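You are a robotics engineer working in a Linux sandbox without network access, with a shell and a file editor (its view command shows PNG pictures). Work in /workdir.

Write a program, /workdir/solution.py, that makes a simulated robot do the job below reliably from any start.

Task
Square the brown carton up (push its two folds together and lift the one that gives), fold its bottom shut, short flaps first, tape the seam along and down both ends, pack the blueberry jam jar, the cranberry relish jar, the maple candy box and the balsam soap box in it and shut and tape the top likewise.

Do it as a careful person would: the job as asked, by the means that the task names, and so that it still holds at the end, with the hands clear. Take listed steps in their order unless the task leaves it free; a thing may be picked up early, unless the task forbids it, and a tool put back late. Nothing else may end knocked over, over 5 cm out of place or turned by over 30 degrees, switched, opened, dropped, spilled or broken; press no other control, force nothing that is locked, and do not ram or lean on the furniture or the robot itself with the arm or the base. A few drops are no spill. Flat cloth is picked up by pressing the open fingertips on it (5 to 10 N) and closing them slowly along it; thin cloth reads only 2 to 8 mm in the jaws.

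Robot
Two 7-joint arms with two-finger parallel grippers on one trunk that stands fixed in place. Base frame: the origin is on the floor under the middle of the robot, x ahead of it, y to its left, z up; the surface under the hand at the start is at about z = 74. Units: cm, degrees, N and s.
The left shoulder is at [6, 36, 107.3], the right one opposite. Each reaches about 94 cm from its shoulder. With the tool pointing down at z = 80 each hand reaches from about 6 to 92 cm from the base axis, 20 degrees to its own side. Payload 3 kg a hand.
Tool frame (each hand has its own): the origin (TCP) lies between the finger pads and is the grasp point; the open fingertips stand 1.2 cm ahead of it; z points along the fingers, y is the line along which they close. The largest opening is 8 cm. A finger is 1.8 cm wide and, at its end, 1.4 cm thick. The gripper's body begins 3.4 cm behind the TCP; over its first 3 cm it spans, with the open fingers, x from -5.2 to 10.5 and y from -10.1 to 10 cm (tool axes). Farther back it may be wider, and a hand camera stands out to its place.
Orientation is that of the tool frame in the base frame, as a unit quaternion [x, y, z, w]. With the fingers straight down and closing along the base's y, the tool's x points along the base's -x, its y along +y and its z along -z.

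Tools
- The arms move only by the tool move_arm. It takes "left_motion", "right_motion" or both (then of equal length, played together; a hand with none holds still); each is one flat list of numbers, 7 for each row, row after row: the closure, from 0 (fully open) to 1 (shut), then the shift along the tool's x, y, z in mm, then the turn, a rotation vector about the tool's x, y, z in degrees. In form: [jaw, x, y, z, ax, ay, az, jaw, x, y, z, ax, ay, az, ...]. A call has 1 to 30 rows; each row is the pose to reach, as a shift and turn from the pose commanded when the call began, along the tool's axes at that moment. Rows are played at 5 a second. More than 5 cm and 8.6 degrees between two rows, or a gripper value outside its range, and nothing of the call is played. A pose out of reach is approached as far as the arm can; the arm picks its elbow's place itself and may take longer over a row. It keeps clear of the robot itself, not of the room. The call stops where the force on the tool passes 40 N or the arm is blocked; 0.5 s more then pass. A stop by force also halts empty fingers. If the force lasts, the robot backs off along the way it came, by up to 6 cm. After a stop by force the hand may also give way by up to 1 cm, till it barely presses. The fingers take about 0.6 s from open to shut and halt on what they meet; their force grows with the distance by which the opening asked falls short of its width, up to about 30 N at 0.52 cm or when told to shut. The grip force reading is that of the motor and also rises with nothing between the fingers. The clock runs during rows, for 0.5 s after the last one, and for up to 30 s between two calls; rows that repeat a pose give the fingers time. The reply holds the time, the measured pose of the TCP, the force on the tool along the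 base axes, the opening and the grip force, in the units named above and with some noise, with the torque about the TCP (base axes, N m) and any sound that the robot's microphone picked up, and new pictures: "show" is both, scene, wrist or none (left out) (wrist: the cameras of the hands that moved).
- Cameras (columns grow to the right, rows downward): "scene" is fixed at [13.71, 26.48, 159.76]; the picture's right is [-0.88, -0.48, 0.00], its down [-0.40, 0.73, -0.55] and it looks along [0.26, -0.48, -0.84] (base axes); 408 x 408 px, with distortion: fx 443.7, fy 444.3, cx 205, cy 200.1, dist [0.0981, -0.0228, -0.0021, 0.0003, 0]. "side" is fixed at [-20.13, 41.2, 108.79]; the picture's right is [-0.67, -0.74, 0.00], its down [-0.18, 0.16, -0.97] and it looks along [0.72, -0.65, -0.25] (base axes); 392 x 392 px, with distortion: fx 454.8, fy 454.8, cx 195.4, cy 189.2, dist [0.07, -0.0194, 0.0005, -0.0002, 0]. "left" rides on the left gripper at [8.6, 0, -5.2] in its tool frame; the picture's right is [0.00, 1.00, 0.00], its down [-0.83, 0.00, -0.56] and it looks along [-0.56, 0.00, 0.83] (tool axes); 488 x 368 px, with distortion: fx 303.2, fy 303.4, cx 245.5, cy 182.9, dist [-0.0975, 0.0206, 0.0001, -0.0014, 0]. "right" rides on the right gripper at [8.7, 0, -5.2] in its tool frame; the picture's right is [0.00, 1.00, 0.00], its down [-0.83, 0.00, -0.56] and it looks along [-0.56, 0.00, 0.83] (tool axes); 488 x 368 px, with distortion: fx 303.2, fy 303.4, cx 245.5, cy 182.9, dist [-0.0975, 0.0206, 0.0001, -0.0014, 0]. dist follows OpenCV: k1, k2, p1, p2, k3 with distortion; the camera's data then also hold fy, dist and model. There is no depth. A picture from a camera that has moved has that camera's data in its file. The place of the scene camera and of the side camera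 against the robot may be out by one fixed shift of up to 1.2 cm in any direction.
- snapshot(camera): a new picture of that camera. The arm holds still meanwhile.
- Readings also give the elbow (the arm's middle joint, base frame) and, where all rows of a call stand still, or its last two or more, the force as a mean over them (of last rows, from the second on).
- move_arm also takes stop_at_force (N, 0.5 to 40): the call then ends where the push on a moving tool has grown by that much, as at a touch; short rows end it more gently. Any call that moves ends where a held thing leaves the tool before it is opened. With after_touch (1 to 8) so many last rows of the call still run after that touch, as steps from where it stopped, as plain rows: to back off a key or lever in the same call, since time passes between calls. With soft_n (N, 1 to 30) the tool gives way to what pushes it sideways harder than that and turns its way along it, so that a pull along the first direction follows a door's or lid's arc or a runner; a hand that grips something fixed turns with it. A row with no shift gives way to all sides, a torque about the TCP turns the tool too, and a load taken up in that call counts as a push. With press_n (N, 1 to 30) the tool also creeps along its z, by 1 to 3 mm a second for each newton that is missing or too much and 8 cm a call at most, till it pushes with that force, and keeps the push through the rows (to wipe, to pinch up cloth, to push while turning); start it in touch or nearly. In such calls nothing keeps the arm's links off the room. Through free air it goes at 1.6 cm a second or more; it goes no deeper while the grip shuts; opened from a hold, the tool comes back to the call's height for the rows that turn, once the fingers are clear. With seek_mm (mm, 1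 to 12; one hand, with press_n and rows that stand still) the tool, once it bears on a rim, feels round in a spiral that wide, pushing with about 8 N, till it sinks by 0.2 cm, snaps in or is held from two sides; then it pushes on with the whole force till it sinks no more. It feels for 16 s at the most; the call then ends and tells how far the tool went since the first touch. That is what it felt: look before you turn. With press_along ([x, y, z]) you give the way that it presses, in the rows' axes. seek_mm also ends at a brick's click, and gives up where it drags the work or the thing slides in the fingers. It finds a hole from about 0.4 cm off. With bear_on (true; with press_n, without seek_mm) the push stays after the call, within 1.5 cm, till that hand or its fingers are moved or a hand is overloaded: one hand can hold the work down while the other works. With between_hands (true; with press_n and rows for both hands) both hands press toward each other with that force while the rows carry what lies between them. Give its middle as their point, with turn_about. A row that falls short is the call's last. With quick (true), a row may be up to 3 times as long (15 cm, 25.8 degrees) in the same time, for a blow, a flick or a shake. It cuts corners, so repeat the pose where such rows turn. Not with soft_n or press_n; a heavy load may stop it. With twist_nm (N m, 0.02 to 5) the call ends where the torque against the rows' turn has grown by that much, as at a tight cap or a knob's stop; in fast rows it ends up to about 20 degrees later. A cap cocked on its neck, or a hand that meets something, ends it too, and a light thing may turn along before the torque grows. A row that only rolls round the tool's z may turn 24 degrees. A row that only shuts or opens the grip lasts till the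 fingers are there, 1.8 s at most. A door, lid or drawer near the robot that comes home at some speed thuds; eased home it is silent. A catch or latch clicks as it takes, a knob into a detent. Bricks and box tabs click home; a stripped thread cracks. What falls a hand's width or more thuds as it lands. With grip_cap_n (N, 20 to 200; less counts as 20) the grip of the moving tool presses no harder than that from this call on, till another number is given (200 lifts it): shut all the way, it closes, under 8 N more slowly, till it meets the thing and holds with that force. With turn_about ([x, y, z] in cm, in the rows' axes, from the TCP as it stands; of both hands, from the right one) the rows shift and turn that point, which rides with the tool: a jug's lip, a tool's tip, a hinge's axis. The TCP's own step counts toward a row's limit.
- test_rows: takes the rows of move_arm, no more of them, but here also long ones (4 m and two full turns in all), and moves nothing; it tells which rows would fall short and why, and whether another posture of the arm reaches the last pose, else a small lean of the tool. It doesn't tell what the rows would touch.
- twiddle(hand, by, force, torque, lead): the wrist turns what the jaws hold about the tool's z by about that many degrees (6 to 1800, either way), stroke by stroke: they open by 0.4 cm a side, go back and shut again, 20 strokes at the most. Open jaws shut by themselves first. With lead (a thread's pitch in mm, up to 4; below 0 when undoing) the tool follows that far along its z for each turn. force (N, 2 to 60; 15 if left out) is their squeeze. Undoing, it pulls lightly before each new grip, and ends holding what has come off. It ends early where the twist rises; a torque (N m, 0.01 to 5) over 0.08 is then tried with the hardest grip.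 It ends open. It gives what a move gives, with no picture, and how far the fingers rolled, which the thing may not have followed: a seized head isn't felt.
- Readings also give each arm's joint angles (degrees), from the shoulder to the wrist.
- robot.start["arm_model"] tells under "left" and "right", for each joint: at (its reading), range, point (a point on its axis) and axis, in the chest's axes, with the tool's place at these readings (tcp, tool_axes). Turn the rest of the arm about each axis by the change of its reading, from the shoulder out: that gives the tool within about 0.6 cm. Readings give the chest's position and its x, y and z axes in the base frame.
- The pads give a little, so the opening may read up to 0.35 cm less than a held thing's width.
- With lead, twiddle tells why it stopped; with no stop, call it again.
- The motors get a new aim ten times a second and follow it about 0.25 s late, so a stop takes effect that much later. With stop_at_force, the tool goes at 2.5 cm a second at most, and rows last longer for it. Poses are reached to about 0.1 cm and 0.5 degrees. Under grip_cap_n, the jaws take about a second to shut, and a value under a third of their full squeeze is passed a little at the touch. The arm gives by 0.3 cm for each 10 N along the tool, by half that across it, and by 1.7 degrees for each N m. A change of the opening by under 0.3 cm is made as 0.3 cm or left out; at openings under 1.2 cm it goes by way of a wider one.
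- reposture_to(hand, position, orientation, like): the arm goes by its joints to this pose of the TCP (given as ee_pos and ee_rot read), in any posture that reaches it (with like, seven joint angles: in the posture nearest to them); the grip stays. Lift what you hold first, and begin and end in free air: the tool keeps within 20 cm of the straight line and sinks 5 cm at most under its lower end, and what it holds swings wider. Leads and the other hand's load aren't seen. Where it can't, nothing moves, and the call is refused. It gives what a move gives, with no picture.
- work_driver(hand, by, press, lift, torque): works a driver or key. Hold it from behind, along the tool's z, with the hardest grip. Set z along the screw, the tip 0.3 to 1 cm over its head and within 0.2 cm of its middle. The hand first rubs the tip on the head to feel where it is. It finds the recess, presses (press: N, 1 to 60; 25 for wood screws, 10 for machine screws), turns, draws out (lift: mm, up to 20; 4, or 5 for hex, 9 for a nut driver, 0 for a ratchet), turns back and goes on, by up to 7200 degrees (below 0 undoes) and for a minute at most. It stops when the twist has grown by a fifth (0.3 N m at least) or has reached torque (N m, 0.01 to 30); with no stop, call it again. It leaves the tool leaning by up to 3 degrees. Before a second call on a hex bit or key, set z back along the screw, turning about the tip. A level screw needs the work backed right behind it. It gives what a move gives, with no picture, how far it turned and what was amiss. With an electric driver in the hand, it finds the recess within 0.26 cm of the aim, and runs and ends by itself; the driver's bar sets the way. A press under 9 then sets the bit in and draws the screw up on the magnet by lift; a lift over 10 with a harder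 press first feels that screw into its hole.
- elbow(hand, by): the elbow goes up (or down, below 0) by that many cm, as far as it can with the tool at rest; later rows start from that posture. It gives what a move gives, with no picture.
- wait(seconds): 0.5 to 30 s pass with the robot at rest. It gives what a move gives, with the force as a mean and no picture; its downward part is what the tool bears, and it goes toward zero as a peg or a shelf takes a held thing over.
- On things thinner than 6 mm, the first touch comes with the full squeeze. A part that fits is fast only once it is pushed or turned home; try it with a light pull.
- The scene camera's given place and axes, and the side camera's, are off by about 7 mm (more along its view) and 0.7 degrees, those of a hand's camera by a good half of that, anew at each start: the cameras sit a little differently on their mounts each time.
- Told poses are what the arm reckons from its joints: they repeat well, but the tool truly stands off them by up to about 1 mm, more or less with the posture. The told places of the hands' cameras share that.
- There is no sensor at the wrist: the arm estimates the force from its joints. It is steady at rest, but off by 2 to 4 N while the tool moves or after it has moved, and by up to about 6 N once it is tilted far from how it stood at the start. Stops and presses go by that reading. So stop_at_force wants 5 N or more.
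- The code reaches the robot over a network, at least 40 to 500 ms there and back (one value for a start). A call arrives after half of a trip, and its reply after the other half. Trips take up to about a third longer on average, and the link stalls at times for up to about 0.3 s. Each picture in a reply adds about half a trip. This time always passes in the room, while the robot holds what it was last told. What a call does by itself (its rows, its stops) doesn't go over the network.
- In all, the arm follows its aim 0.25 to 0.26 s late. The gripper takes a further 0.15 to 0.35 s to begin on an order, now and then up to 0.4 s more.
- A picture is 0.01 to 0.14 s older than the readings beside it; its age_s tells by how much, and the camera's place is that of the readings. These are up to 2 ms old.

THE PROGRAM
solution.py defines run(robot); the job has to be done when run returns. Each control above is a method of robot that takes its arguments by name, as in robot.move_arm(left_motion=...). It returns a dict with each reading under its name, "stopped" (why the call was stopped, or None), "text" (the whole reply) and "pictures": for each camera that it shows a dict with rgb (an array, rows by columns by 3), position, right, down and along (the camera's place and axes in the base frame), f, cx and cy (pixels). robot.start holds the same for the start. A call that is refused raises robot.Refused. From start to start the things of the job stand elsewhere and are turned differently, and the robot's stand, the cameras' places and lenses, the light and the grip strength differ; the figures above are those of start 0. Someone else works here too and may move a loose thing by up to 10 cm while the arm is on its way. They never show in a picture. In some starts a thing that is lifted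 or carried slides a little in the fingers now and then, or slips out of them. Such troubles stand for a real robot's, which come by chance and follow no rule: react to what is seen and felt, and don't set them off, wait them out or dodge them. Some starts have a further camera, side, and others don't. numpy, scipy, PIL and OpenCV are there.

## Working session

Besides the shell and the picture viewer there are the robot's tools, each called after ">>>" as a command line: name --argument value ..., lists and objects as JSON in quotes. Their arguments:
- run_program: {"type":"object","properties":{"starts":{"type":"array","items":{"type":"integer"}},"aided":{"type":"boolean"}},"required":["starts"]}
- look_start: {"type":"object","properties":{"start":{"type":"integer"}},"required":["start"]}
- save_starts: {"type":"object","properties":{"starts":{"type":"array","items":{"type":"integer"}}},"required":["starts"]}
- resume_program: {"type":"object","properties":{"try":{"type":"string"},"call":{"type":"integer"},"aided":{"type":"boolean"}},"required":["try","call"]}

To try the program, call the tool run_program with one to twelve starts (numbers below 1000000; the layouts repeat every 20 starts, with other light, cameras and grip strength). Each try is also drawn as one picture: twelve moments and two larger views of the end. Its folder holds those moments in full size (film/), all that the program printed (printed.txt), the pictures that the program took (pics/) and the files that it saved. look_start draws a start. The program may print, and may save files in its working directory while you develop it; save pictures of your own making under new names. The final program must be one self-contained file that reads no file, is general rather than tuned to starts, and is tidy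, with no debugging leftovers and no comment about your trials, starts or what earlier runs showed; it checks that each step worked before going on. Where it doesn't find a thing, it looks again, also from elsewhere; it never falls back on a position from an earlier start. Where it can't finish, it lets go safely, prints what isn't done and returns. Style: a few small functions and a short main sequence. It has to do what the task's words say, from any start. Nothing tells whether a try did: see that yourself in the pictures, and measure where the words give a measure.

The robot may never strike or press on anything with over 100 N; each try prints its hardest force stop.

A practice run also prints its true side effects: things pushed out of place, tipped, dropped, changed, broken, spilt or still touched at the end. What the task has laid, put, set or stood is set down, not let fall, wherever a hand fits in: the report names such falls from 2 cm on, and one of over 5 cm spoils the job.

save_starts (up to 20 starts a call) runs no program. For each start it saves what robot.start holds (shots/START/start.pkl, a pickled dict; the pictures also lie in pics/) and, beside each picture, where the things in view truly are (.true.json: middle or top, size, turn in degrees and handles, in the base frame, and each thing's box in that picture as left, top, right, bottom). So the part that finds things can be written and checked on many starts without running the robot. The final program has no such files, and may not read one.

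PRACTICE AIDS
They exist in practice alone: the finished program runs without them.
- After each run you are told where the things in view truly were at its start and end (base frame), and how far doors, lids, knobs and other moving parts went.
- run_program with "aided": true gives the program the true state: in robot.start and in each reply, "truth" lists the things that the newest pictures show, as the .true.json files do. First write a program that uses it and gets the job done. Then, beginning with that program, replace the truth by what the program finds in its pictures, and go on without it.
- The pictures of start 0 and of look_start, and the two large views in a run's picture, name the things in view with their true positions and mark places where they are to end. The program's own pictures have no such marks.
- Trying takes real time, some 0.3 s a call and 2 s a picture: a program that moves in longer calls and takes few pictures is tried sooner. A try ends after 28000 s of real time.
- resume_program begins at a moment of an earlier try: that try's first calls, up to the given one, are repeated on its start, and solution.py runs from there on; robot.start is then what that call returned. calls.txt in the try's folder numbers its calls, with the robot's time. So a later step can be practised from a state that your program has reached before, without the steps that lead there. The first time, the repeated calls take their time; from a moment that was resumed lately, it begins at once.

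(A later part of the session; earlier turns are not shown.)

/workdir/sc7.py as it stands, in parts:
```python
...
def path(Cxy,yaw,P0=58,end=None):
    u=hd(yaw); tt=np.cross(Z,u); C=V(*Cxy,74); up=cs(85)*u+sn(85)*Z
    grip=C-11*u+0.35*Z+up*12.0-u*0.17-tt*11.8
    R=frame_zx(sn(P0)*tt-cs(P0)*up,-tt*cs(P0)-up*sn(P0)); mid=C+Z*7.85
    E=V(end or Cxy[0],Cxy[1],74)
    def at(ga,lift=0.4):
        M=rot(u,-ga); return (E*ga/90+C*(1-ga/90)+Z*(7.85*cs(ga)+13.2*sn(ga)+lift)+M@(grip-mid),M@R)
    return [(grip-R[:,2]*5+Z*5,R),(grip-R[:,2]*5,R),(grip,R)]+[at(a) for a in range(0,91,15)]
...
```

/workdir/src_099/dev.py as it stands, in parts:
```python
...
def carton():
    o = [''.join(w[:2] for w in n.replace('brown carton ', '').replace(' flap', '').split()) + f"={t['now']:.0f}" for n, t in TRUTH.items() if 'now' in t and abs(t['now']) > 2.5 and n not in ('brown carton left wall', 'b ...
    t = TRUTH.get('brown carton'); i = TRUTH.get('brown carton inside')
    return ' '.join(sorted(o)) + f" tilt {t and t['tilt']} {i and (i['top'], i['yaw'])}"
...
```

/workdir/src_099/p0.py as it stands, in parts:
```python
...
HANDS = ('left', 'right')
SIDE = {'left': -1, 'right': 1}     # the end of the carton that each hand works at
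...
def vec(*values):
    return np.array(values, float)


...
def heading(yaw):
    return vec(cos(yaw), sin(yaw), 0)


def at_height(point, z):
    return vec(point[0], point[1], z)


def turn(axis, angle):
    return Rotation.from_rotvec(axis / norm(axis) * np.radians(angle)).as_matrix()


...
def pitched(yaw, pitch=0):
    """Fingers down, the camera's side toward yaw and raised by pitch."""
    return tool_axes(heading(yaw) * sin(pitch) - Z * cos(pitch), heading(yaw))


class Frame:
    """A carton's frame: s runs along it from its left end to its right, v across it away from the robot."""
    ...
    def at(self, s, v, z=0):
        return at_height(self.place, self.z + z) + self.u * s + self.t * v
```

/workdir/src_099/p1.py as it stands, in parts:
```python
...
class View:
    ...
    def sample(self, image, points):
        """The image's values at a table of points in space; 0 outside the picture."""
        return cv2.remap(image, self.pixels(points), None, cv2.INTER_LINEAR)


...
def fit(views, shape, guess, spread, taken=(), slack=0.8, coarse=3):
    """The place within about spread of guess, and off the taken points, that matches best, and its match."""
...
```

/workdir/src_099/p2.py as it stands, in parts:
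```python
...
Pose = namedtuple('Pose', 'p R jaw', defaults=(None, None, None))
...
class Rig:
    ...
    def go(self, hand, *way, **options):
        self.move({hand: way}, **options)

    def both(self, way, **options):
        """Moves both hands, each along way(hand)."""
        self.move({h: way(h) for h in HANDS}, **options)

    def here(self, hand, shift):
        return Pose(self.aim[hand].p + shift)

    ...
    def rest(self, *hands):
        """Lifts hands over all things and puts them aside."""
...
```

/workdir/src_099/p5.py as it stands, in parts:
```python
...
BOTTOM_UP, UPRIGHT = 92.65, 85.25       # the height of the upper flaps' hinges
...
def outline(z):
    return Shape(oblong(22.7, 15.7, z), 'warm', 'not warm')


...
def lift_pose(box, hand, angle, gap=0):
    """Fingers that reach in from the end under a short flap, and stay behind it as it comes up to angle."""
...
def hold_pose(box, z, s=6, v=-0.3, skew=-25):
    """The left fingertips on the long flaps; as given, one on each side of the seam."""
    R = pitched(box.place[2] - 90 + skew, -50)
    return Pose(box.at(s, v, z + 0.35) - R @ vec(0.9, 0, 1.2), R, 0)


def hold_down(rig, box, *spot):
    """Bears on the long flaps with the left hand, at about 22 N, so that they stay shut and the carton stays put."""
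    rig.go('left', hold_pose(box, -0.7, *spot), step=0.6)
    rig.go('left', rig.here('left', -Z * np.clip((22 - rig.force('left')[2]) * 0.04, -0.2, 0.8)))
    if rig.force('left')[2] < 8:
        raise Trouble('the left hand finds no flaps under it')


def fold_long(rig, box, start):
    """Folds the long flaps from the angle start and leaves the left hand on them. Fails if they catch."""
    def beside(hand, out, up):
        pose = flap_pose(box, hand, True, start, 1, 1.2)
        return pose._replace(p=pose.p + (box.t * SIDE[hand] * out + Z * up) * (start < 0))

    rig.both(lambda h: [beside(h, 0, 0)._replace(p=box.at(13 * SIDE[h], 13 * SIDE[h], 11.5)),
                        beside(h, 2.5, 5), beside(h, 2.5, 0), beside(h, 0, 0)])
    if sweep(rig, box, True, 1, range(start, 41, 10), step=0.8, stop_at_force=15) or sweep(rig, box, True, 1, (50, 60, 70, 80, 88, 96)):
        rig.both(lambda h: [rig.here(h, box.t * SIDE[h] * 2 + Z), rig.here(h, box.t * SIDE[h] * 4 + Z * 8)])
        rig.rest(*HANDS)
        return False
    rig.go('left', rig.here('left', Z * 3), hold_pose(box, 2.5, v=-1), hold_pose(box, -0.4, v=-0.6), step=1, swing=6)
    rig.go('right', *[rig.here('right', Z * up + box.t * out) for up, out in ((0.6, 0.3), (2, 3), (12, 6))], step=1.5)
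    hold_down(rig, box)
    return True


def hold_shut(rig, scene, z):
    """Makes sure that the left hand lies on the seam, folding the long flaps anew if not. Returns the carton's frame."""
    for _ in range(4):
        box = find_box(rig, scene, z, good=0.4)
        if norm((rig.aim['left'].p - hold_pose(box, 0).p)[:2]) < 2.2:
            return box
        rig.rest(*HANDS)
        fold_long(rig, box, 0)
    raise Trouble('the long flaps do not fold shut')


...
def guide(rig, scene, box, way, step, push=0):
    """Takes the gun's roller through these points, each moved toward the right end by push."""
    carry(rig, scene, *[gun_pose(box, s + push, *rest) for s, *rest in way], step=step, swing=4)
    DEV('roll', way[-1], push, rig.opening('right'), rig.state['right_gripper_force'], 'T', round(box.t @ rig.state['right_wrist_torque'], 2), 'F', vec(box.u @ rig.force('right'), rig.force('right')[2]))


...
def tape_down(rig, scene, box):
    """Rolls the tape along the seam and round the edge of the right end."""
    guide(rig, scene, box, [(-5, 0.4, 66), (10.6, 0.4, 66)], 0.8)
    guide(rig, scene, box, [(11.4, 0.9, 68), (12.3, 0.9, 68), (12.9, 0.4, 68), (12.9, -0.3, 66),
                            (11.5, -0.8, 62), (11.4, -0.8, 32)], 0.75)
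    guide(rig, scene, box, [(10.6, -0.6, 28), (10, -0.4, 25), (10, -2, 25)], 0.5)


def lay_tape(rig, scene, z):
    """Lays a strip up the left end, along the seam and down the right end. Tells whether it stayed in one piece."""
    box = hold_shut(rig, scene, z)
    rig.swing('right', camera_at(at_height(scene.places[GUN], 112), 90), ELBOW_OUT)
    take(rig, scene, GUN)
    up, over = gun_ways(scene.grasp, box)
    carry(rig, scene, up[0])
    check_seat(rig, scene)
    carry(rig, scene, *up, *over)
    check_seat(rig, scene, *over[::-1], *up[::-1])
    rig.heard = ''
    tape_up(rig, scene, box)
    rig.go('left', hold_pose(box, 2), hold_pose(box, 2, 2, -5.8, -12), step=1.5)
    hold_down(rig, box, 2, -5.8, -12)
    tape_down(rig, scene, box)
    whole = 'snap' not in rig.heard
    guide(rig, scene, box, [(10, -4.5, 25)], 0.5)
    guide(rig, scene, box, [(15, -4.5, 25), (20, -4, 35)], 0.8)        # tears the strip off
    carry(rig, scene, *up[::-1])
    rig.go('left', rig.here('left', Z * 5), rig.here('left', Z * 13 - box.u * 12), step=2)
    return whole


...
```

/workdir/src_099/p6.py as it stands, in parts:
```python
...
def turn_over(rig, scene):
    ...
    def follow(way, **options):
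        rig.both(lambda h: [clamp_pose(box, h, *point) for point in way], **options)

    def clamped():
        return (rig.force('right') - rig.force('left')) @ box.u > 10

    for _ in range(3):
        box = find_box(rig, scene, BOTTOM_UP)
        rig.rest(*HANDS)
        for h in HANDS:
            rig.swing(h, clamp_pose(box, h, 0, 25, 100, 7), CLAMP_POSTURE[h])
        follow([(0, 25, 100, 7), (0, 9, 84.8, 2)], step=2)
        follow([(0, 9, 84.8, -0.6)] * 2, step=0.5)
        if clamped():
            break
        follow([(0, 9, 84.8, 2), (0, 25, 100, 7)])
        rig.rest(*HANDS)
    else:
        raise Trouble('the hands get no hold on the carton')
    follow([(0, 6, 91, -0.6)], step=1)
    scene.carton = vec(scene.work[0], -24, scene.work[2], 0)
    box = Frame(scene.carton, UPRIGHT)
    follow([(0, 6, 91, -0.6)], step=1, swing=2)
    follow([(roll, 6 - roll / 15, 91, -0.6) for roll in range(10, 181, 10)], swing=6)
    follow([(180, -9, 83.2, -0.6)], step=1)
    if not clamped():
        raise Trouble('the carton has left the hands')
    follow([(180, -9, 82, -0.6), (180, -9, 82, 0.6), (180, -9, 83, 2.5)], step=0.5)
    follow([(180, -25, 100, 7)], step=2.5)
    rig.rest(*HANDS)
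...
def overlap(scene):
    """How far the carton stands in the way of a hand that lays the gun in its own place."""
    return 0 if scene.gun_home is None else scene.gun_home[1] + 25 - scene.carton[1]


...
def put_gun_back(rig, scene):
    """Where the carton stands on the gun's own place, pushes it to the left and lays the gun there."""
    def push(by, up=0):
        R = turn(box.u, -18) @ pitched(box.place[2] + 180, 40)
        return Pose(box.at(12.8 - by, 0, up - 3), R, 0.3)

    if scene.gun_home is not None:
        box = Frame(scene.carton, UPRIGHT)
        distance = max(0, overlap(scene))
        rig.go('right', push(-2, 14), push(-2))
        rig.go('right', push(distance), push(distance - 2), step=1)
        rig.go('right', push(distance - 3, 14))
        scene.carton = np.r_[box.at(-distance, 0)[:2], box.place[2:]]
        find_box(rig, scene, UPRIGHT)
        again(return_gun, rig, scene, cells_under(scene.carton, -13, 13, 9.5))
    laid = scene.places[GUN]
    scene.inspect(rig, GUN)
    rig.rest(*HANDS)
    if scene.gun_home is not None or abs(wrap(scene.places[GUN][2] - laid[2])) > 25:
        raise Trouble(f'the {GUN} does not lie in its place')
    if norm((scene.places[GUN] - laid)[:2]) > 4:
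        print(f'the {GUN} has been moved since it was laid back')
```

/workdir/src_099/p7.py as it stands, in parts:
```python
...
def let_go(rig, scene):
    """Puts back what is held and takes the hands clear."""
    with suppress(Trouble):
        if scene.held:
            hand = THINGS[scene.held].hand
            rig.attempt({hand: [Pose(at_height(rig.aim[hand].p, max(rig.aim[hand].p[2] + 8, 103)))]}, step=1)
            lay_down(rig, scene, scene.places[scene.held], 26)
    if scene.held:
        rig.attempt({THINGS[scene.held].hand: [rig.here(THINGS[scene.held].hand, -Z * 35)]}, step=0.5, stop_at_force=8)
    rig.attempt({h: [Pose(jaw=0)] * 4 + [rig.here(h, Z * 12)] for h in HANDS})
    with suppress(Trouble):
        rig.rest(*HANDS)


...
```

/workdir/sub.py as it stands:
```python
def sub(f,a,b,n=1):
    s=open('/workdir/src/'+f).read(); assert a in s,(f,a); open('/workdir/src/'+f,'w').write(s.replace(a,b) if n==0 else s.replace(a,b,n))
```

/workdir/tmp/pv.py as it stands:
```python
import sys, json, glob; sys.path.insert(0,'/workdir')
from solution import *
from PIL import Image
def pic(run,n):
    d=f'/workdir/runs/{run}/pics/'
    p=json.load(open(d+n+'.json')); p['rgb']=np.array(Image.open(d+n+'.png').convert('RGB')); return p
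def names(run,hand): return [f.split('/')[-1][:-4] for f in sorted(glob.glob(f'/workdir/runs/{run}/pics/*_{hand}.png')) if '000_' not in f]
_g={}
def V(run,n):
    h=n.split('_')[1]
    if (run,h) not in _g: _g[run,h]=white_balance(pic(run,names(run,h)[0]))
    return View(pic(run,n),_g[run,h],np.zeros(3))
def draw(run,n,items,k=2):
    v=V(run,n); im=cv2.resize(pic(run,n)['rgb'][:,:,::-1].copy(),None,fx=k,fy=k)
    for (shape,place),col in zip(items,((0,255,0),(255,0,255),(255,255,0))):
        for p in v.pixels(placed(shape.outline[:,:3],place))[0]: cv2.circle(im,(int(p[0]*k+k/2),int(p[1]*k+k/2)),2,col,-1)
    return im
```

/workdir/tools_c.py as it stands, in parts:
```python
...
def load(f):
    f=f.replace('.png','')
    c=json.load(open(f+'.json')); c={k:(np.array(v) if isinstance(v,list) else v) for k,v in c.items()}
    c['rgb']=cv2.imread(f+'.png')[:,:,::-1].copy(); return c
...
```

View /workdir/tmp/a.png

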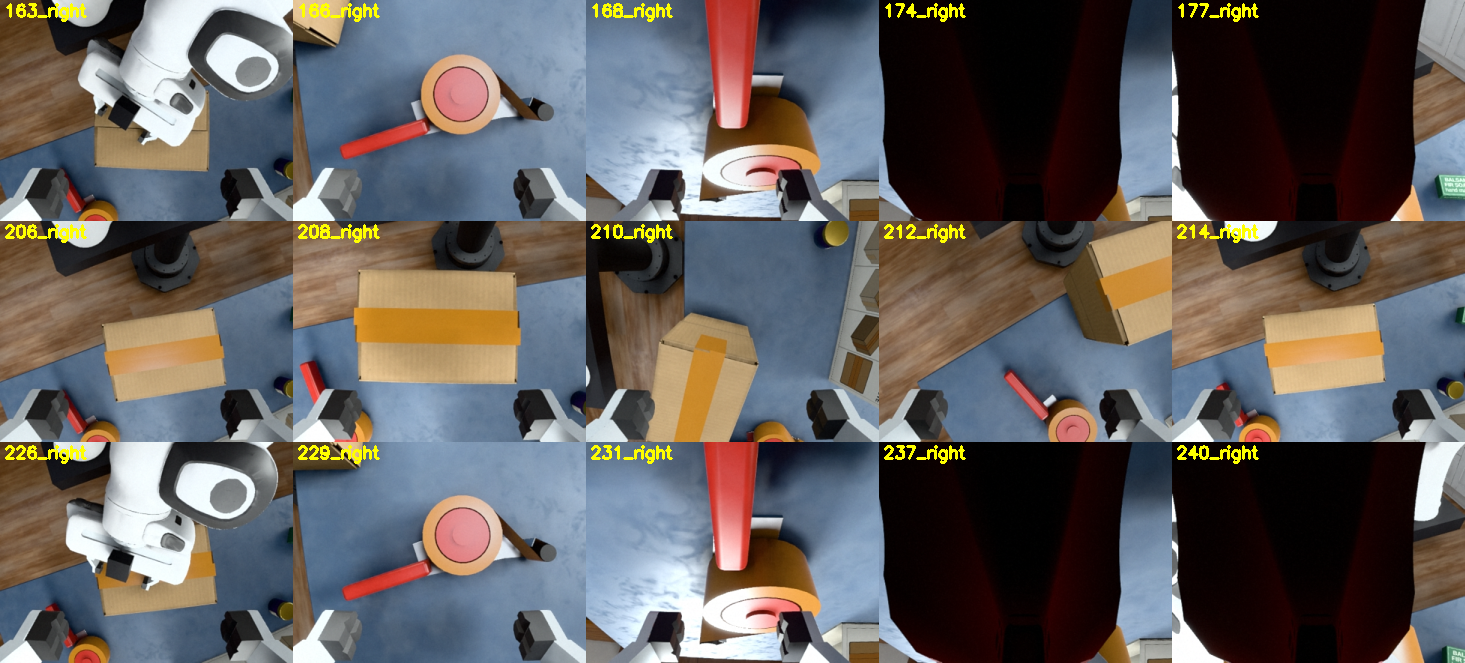

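```bash
cd /workdir; python3 - <<'E'
import sys; sys.path.insert(0,'/workdir/tmp')
from pv import *
r='099_start426'
for n,z in (('137',100.2),('163',93),('206',93),('214',93),('226',93)):
    print(n,fit([V(r,n+'_right')],outline(z),vec(47,-30,-118,0),vec(12,12,30,0)))
a=pic(r,'210_right')['rgb'][100:330,80:330]; b=pic(r,'212_right')['rgb'][0:230,238:488]
Image.fromarray(cv2.resize(np.hstack([a,np.clip(b*1.6,0,255).astype(np.uint8)]),None,fx=3,fy=3,interpolation=cv2.INTER_CUBIC)).save('/workdir/tmp/a.png')
E
```

```text
137 (array([  47.12366848,  -29.283746  , -118.08560019,    0.        ]), np.float32(0.6358488))
163 (array([  47.14703738,  -29.83237854, -111.60852714,    0.        ]), np.float32(0.6216209))
206 (array([  49.00883519,  -28.14788867, -100.71422216,    0.        ]), np.float32(0.6764072))
214 (array([  49.02155909,  -28.03999688, -101.00923038,    0.        ]), np.float32(0.61875576))
226 (array([  49.0918558 ,  -27.7705071 , -101.45542333,    0.        ]), np.float32(0.6661096))
```

View /workdir/tmp/a.png

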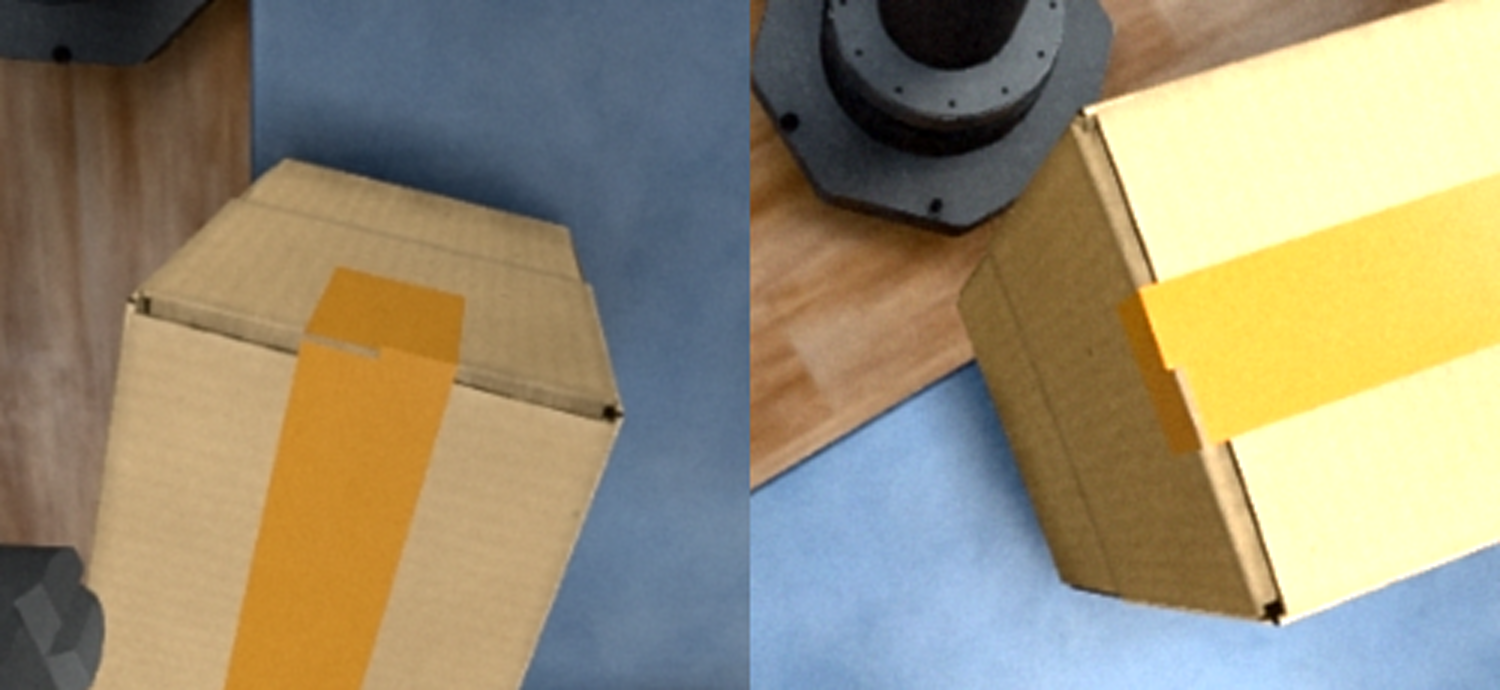

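```bash
cd /workdir; cat > tmp/g3.py <<'E'
from g1 import *
import sys
def ends(r):
    R=names(r,'right'); o=[]
    P=[json.load(open(f'/workdir/runs/{r}/pics/{n}.json')) for n in R]
    for i in range(2,len(R)-2):
        zs=[P[j]['position'][2] for j in (i,i+1,i+2)]
        for z in (BOTTOM_UP,UPRIGHT):
            if max(abs(np.array(zs)-z-26))<0.6 and P[i+1]['along'][2]>-0.97:
                g=vec(*P[i]['position'][:2],-110,0)
                after=fit([V(r,R[i-1])],outline(z+.35),g,vec(4,4,20,0))[0]
                j=max(k for k in range(i-3) if abs(P[k]['position'][2]-z-36.35)<0.6)
                before=fit([V(r,R[j])],outline(z+.35),g,vec(5,5,20,0))[0]
                box=Frame(after,z); d=at_height(after-before,0); L=[]
                for end,k in ((-1,i+1),(1,i+2)):
                    v=V(r,R[k]); zz=np.arange(-1,-10,-.2)
                    sat=v.sample(v.sat,np.array([[box.at(11.35*end,w,q) for w in (-4.5,-.8,.8,4.5)] for q in zz]))
                    c=sat[:,1:3].min(1)-sat[:,::3].mean(1); bad=np.flatnonzero(c[2:]<0.05); L.append(-zz[2+bad[0]] if len(bad) else 10)
                o.append(f"{'B' if z>90 else 'T'} ({before[0]:.1f},{before[1]:.1f},{before[2]:.0f}) du {d@box.u:4.1f} dt {d@box.t:4.1f} da {after[2]-before[2]:4.1f} L {L[0]:.1f} R {L[1]:.1f}")
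    return o
for r in sorted(os.listdir('/workdir/runs')):
    if r[:3] in sys.argv[1:]: print(r[9:],' | '.join(ends(r)),flush=True)
E
cd tmp; python3 g3.py 090 098 099
```

```text
226 B (45.8,-30.9,-110) du -0.5 dt  0.6 da  0.6 L 8.6 R 1.4 | B (46.6,-30.8,-109) du -0.1 dt  0.0 da -0.2 L 8.6 R 6.4 | T (45.3,-24.7,-117) du -0.2 dt  0.0 da -0.6 L 10.0 R 10.0
319 B (41.5,-25.2,-108) du -0.5 dt  0.4 da -1.6 L 7.6 R 6.8 | T (41.2,-24.4,-112) du -0.5 dt  0.1 da  0.2 L 10.0 R 10.0
400 B (42.1,-24.9,-106) du -0.2 dt  0.1 da -0.5 L 6.8 R 7.2 | T (41.7,-23.8,-111) du -0.3 dt  0.0 da -0.1 L 10.0 R 10.0
401 B (42.4,-24.3,-107) du -0.0 dt -0.1 da -0.2 L 6.4 R 6.0 | T (42.7,-23.5,-111) du -0.1 dt -0.0 da -0.5 L 10.0 R 10.0
402 B (42.1,-24.6,-106) du -0.0 dt  0.0 da -0.7 L 6.8 R 6.2 | T (42.4,-24.0,-112) du -0.2 dt  0.0 da  0.1 L 10.0 R 10.0
403 
404 B (42.2,-25.3,-107) du -0.2 dt  0.3 da -0.4 L 5.6 R 5.8 | T (42.6,-25.2,-110) du -0.2 dt  0.0 da -0.5 L 7.8 R 10.0
405 B (42.5,-25.3,-106) du -0.9 dt  0.1 da  0.6 L 4.4 R 5.8 | T (43.0,-24.5,-111) du -0.0 dt -0.2 da -0.4 L 6.8 R 10.0
406 B (47.1,-30.3,-112) du -1.6 dt  1.0 da  8.6 L 5.8 R 6.4
407 B (42.9,-25.3,-107) du -0.3 dt  0.0 da  0.8 L 3.8 R 6.4 | T (43.0,-24.5,-112) du -0.0 dt  0.0 da -0.4 L 5.6 R 10.0
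408 B (42.1,-25.1,-106) du  0.1 dt -0.1 da -0.3 L 5.4 R 5.8 | T (42.3,-24.3,-110) du -0.1 dt -0.0 da -0.4 L 7.8 R 10.0
409 B (42.7,-25.1,-108) du  0.0 dt -0.1 da -0.3 L 5.6 R 6.8 | T (42.6,-24.4,-114) du -0.0 dt -0.0 da  0.3 L 10.0 R 10.0
410 B (42.4,-24.1,-104) du -0.6 dt  0.1 da  1.0 L 5.0 R 6.8 | T (42.4,-23.3,-108) du -0.2 dt  0.1 da -1.0 L 10.0 R 10.0
411 B (43.7,-26.7,-102) du  0.1 dt -0.1 da -1.2 L 4.8 R 6.6 | T (44.1,-24.9,-111) du  0.0 dt -0.2 da  0.4 L 8.8 R 10.0
412 B (42.7,-24.7,-108) du  0.1 dt -0.2 da  0.5 L 6.0 R 6.0 | T (43.3,-24.1,-109) du -0.0 dt -0.2 da  0.3 L 10.0 R 10.0
413 
414 B (43.6,-24.5,-104) du  0.1 dt -0.1 da  1.2 L 1.8 R 6.2 | T (43.9,-23.1,-110) du  0.0 dt -0.2 da  0.5 L 3.8 R 10.0
415 
416 B (42.3,-25.3,-105) du -0.0 dt -0.0 da -0.3 L 6.6 R 6.8 | T (42.7,-24.7,-111) du -0.1 dt -0.0 da  0.1 L 10.0 R 10.0
417 B (42.4,-25.1,-106) du -0.0 dt -0.0 da -0.4 L 6.6 R 6.4 | T (42.0,-24.2,-109) du -0.2 dt  0.0 da -0.5 L 4.6 R 10.0
418 B (41.2,-24.7,-106) du -0.3 dt  0.2 da -0.2 L 9.0 R 5.4 | T (41.3,-23.4,-112) du -0.2 dt  0.1 da -0.5 L 10.0 R 9.8
419 B (42.6,-25.4,-106) du  0.1 dt  0.1 da  0.3 L 6.4 R 6.2 | T (43.0,-24.9,-112) du -0.0 dt -0.1 da -0.2 L 10.0 R 10.0
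420 B (42.7,-24.9,-107) du  0.0 dt  0.0 da -0.4 L 5.8 R 6.6 | T (42.0,-23.8,-113) du -0.1 dt  0.0 da -0.1 L 3.6 R 10.0
421 B (43.0,-24.9,-99) du -0.0 dt -0.1 da -0.1 L 5.0 R 6.2 | T (42.5,-23.7,-113) du -0.1 dt  0.0 da -0.5 L 10.0 R 10.0
422 B (42.5,-24.5,-106) du -0.2 dt  0.1 da  1.0 L 5.0 R 7.2 | T (42.4,-24.9,-113) du -0.1 dt  0.1 da  0.7 L 7.0 R 10.0
423 B (42.6,-24.6,-106) du -1.3 dt  0.1 da  1.6 L 6.2 R 6.4 | T (42.4,-24.0,-111) du -0.6 dt -0.0 da  0.5 L 4.0 R 10.0
426 B (47.1,-29.8,-112) du -2.0 dt  1.5 da 10.8 L 6.4 R 1.4
433 B (42.2,-25.1,-105) du -0.1 dt -0.1 da -0.1 L 5.4 R 5.6 | T (42.2,-23.9,-110) du -0.3 dt  0.1 da -0.8 L 10.0 R 10.0
```

```bash
cd /workdir; cat > tmp/g4.py <<'E'
from g1 import *
import sys
out=[]
for r in sys.argv[1:]:
    R=names(r,'right'); P=[json.load(open(f'/workdir/runs/{r}/pics/{n}.json')) for n in R]; row=[]
    for i in range(2,len(R)-2):
        zs=[P[j]['position'][2] for j in (i,i+1,i+2)]
        for z in (BOTTOM_UP,UPRIGHT):
            if max(abs(np.array(zs)-z-26))<0.6 and P[i+1]['along'][2]>-0.97:
                a,b=vec(*P[i+1]['position']),vec(*P[i+2]['position']); d=b-a
                box=Frame(vec(*(a+b)[:2]/2,np.degrees(np.arctan2(d[1],d[0])),0),z)
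                for end,k in ((-1,i+1),(1,i+2)):
                    v=V(r,R[k]); pts=np.array([[box.at(11.35*end,w,q) for w in np.arange(-9,9,.1)] for q in np.arange(4,-14,-.1)])
                    im=v.sample(pic(r,R[k])['rgb'],pts); im=np.ascontiguousarray(np.clip(im*(170/np.median(im[70:130,...,0])),0,255).astype(np.uint8))
                    for q in range(0,180,10): cv2.line(im,(0,q),(5,q),(0,0,255))
                    cv2.putText(im,f"{r[9:]} {'B' if z>90 else 'T'} {'L' if end<0 else 'R'}",(10,175),0,.45,(0,0,0)); row.append(im)
    out+=row
out+=[out[0]*0]*(-len(out)%8)
Image.fromarray(np.vstack([np.hstack(out[i:i+8]) for i in range(0,len(out),8)])).save('/workdir/tmp/a.png')
E
cd tmp; python3 g4.py 099_start{414,416,417,418,419,420,421,422,423,433}
```

```text
(no output)
```

View /workdir/tmp/a.png

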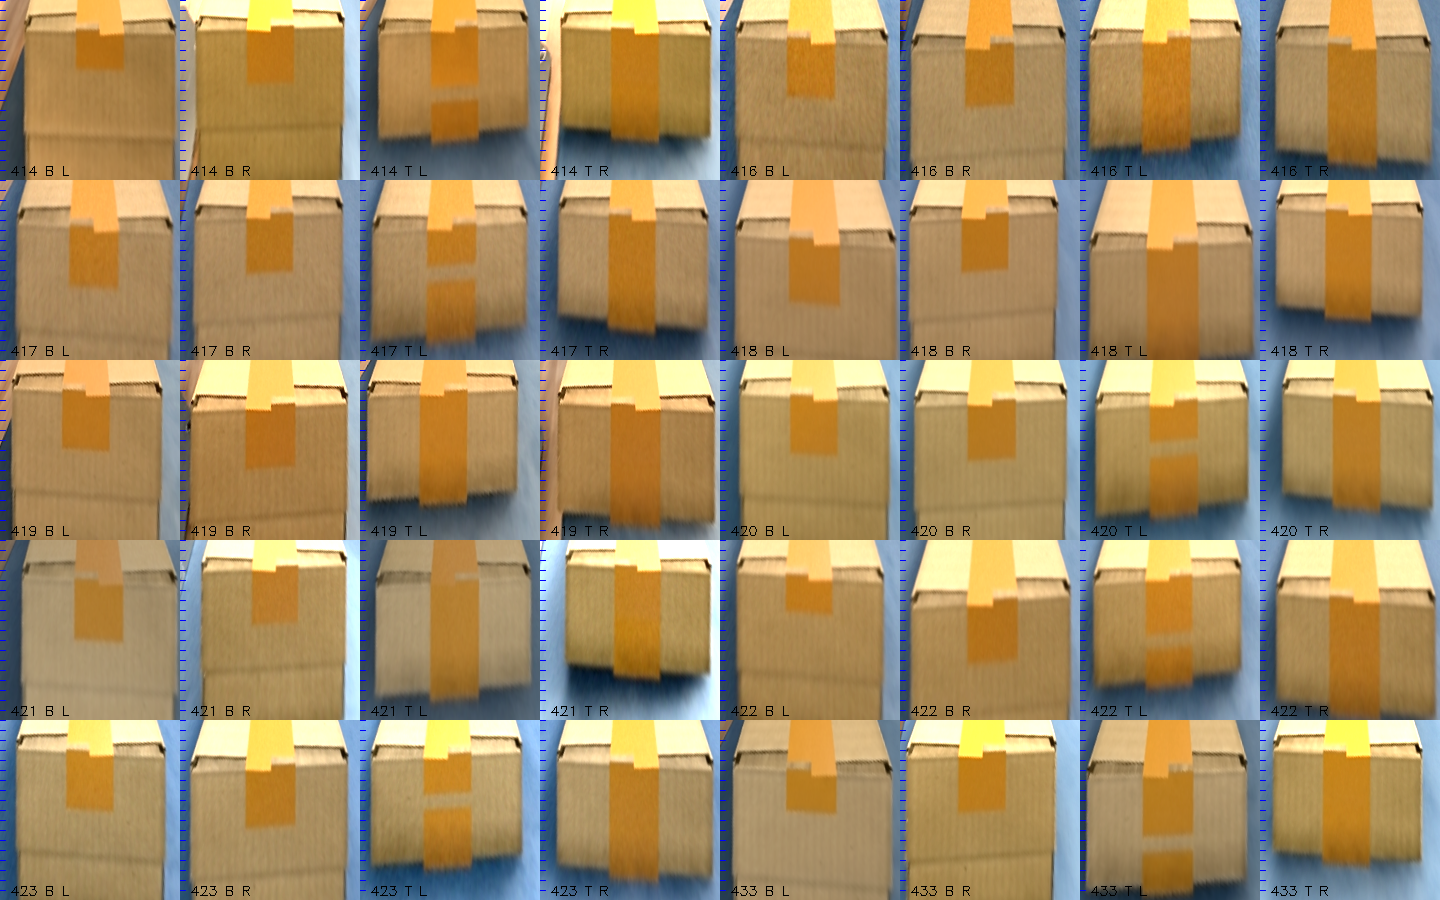

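```bash
cd /workdir; python3 - <<'E'
import sys; sys.path.insert(0,'/workdir/tmp')
from pv import *
ims=[cv2.resize(pic(r,n)['rgb'][::-1,::-1],None,fx=1.5,fy=1.5,interpolation=cv2.INTER_CUBIC) for r,n in (('099_start423',names('099_start423','right')[1]),('099_start423','000_right'))]
Image.fromarray(np.hstack(ims)).save('/workdir/tmp/a.png')
E
```

```text
(no output)
```

View /workdir/tmp/a.png

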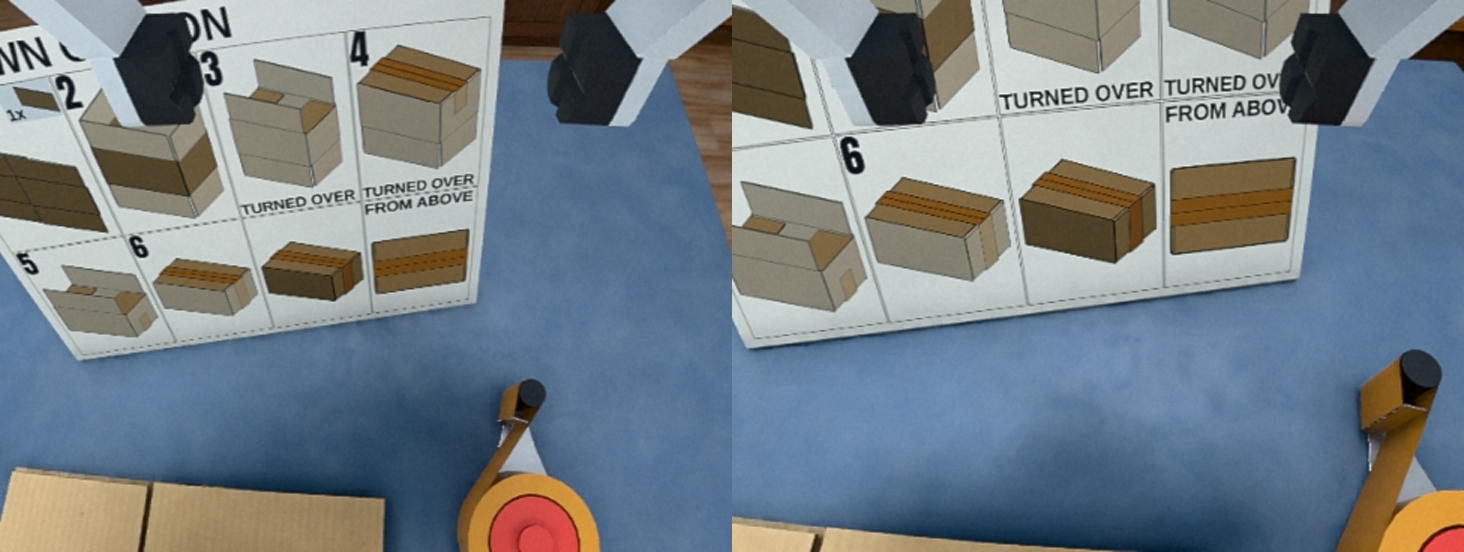

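```bash
cd /workdir; python3 - <<'E'
from sub import sub
sub('p5.py','''def hold_shut(rig, scene, z):''','''def shove(rig, scene, z, goal):
    """Slides the standing carton to a place, between fingertips on its two ends."""
    def pose(hand, place, gap, up=0):
        box = Frame(place, z)
        return Pose(box.at((12.85 + gap) * SIDE[hand], 0, up - 2.5), lift_pose(box, hand, 0).R, 0.2)

    rig.rest(*HANDS)
    rig.both(lambda h: [pose(h, scene.carton, 2.5, 14), pose(h, scene.carton, 2.5)])
    rig.both(lambda h: [pose(h, scene.carton, -0.2), pose(h, goal, -0.2), pose(h, goal, 2)], step=0.7, swing=2)
    rig.both(lambda h: [pose(h, goal, 3, 14)])
    rig.rest(*HANDS)
    scene.carton = goal


def hold_shut(rig, scene, z):''')
sub('p5.py','''        rig.rest(*HANDS)
        fold_long(rig, box, 0)
''','''        shove(rig, scene, z, scene.work)
        fold_long(rig, Frame(scene.work, z), 0)
''')
sub('p5.py','''def fold_long(rig, box, start):''','''def shift_hold(rig, box, *spot):
    rig.go('left', rig.here('left', Z * 3), hold_pose(box, 2, *spot), step=1.5)
    hold_down(rig, box, *spot)


def fold_long(rig, box, start):''')
sub('p5.py','''    rig.go('left', hold_pose(box, 2), hold_pose(box, 2, 2, -5.8, -12), step=1.5)
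    hold_down(rig, box, 2, -5.8, -12)
''','')
sub('p5.py','''    """Rolls the tape along the seam and round the edge of the right end."""
    guide(rig, scene, box, [(-5, 0.4, 66), (10.6, 0.4, 66)], 0.8)
''','''    """Rolls the tape along the seam, past the left hand, and round the edge of the right end."""
    shift_hold(rig, box, 2, -5.8, -12)
    guide(rig, scene, box, [(-5, 0.4, 66), (10.6, 0.4, 66)], 0.8)
    shift_hold(rig, box, -5, -2.5, -12)
''')
sub('p6.py','''    scene.carton = vec(scene.work[0], -24, scene.work[2], 0)
''','''    scene.carton = scene.work = vec(scene.work[0], -24, scene.work[2], 0)
''')
sub('p6.py','''    """Where the carton stands on the gun's own place, pushes it to the left and lays the gun there."""
    def push(by, up=0):
        R = turn(box.u, -18) @ pitched(box.place[2] + 180, 40)
        return Pose(box.at(12.8 - by, 0, up - 3), R, 0.3)

    if scene.gun_home is not None:
        box = Frame(scene.carton, UPRIGHT)
        distance = max(0, overlap(scene))
        rig.go('right', push(-2, 14), push(-2))
        rig.go('right', push(distance), push(distance - 2), step=1)
        rig.go('right', push(distance - 3, 14))
        scene.carton = np.r_[box.at(-distance, 0)[:2], box.place[2:]]
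''','''    """Where the carton stands on the gun's own place, slides it to the left and lays the gun there."""
    if scene.gun_home is not None:
        shove(rig, scene, UPRIGHT, scene.carton - np.r_[heading(scene.carton[2]), 0] * max(0, overlap(scene)))
''')
sub('p7.py',"rig.aim[hand].p[2] + 8, 103","rig.aim[hand].p[2] + 13, 103")
E
cat mkd.sh; ./mkd.sh
```

```text
#!/bin/bash
# mkd.sh [keep file]: dev build, optionally resuming after a kept step
cd /workdir; cat src/p[0-7].py src/dev.py > solution.py
[ -n "$1" ] && echo "BLOB = '$(cat $1)'" >> solution.py
cd tmp && python3 -c "import sys; sys.path.insert(0,'..'); import solution" && python3 -m pyflakes ../solution.py 2>/dev/null | grep -v redefin
```

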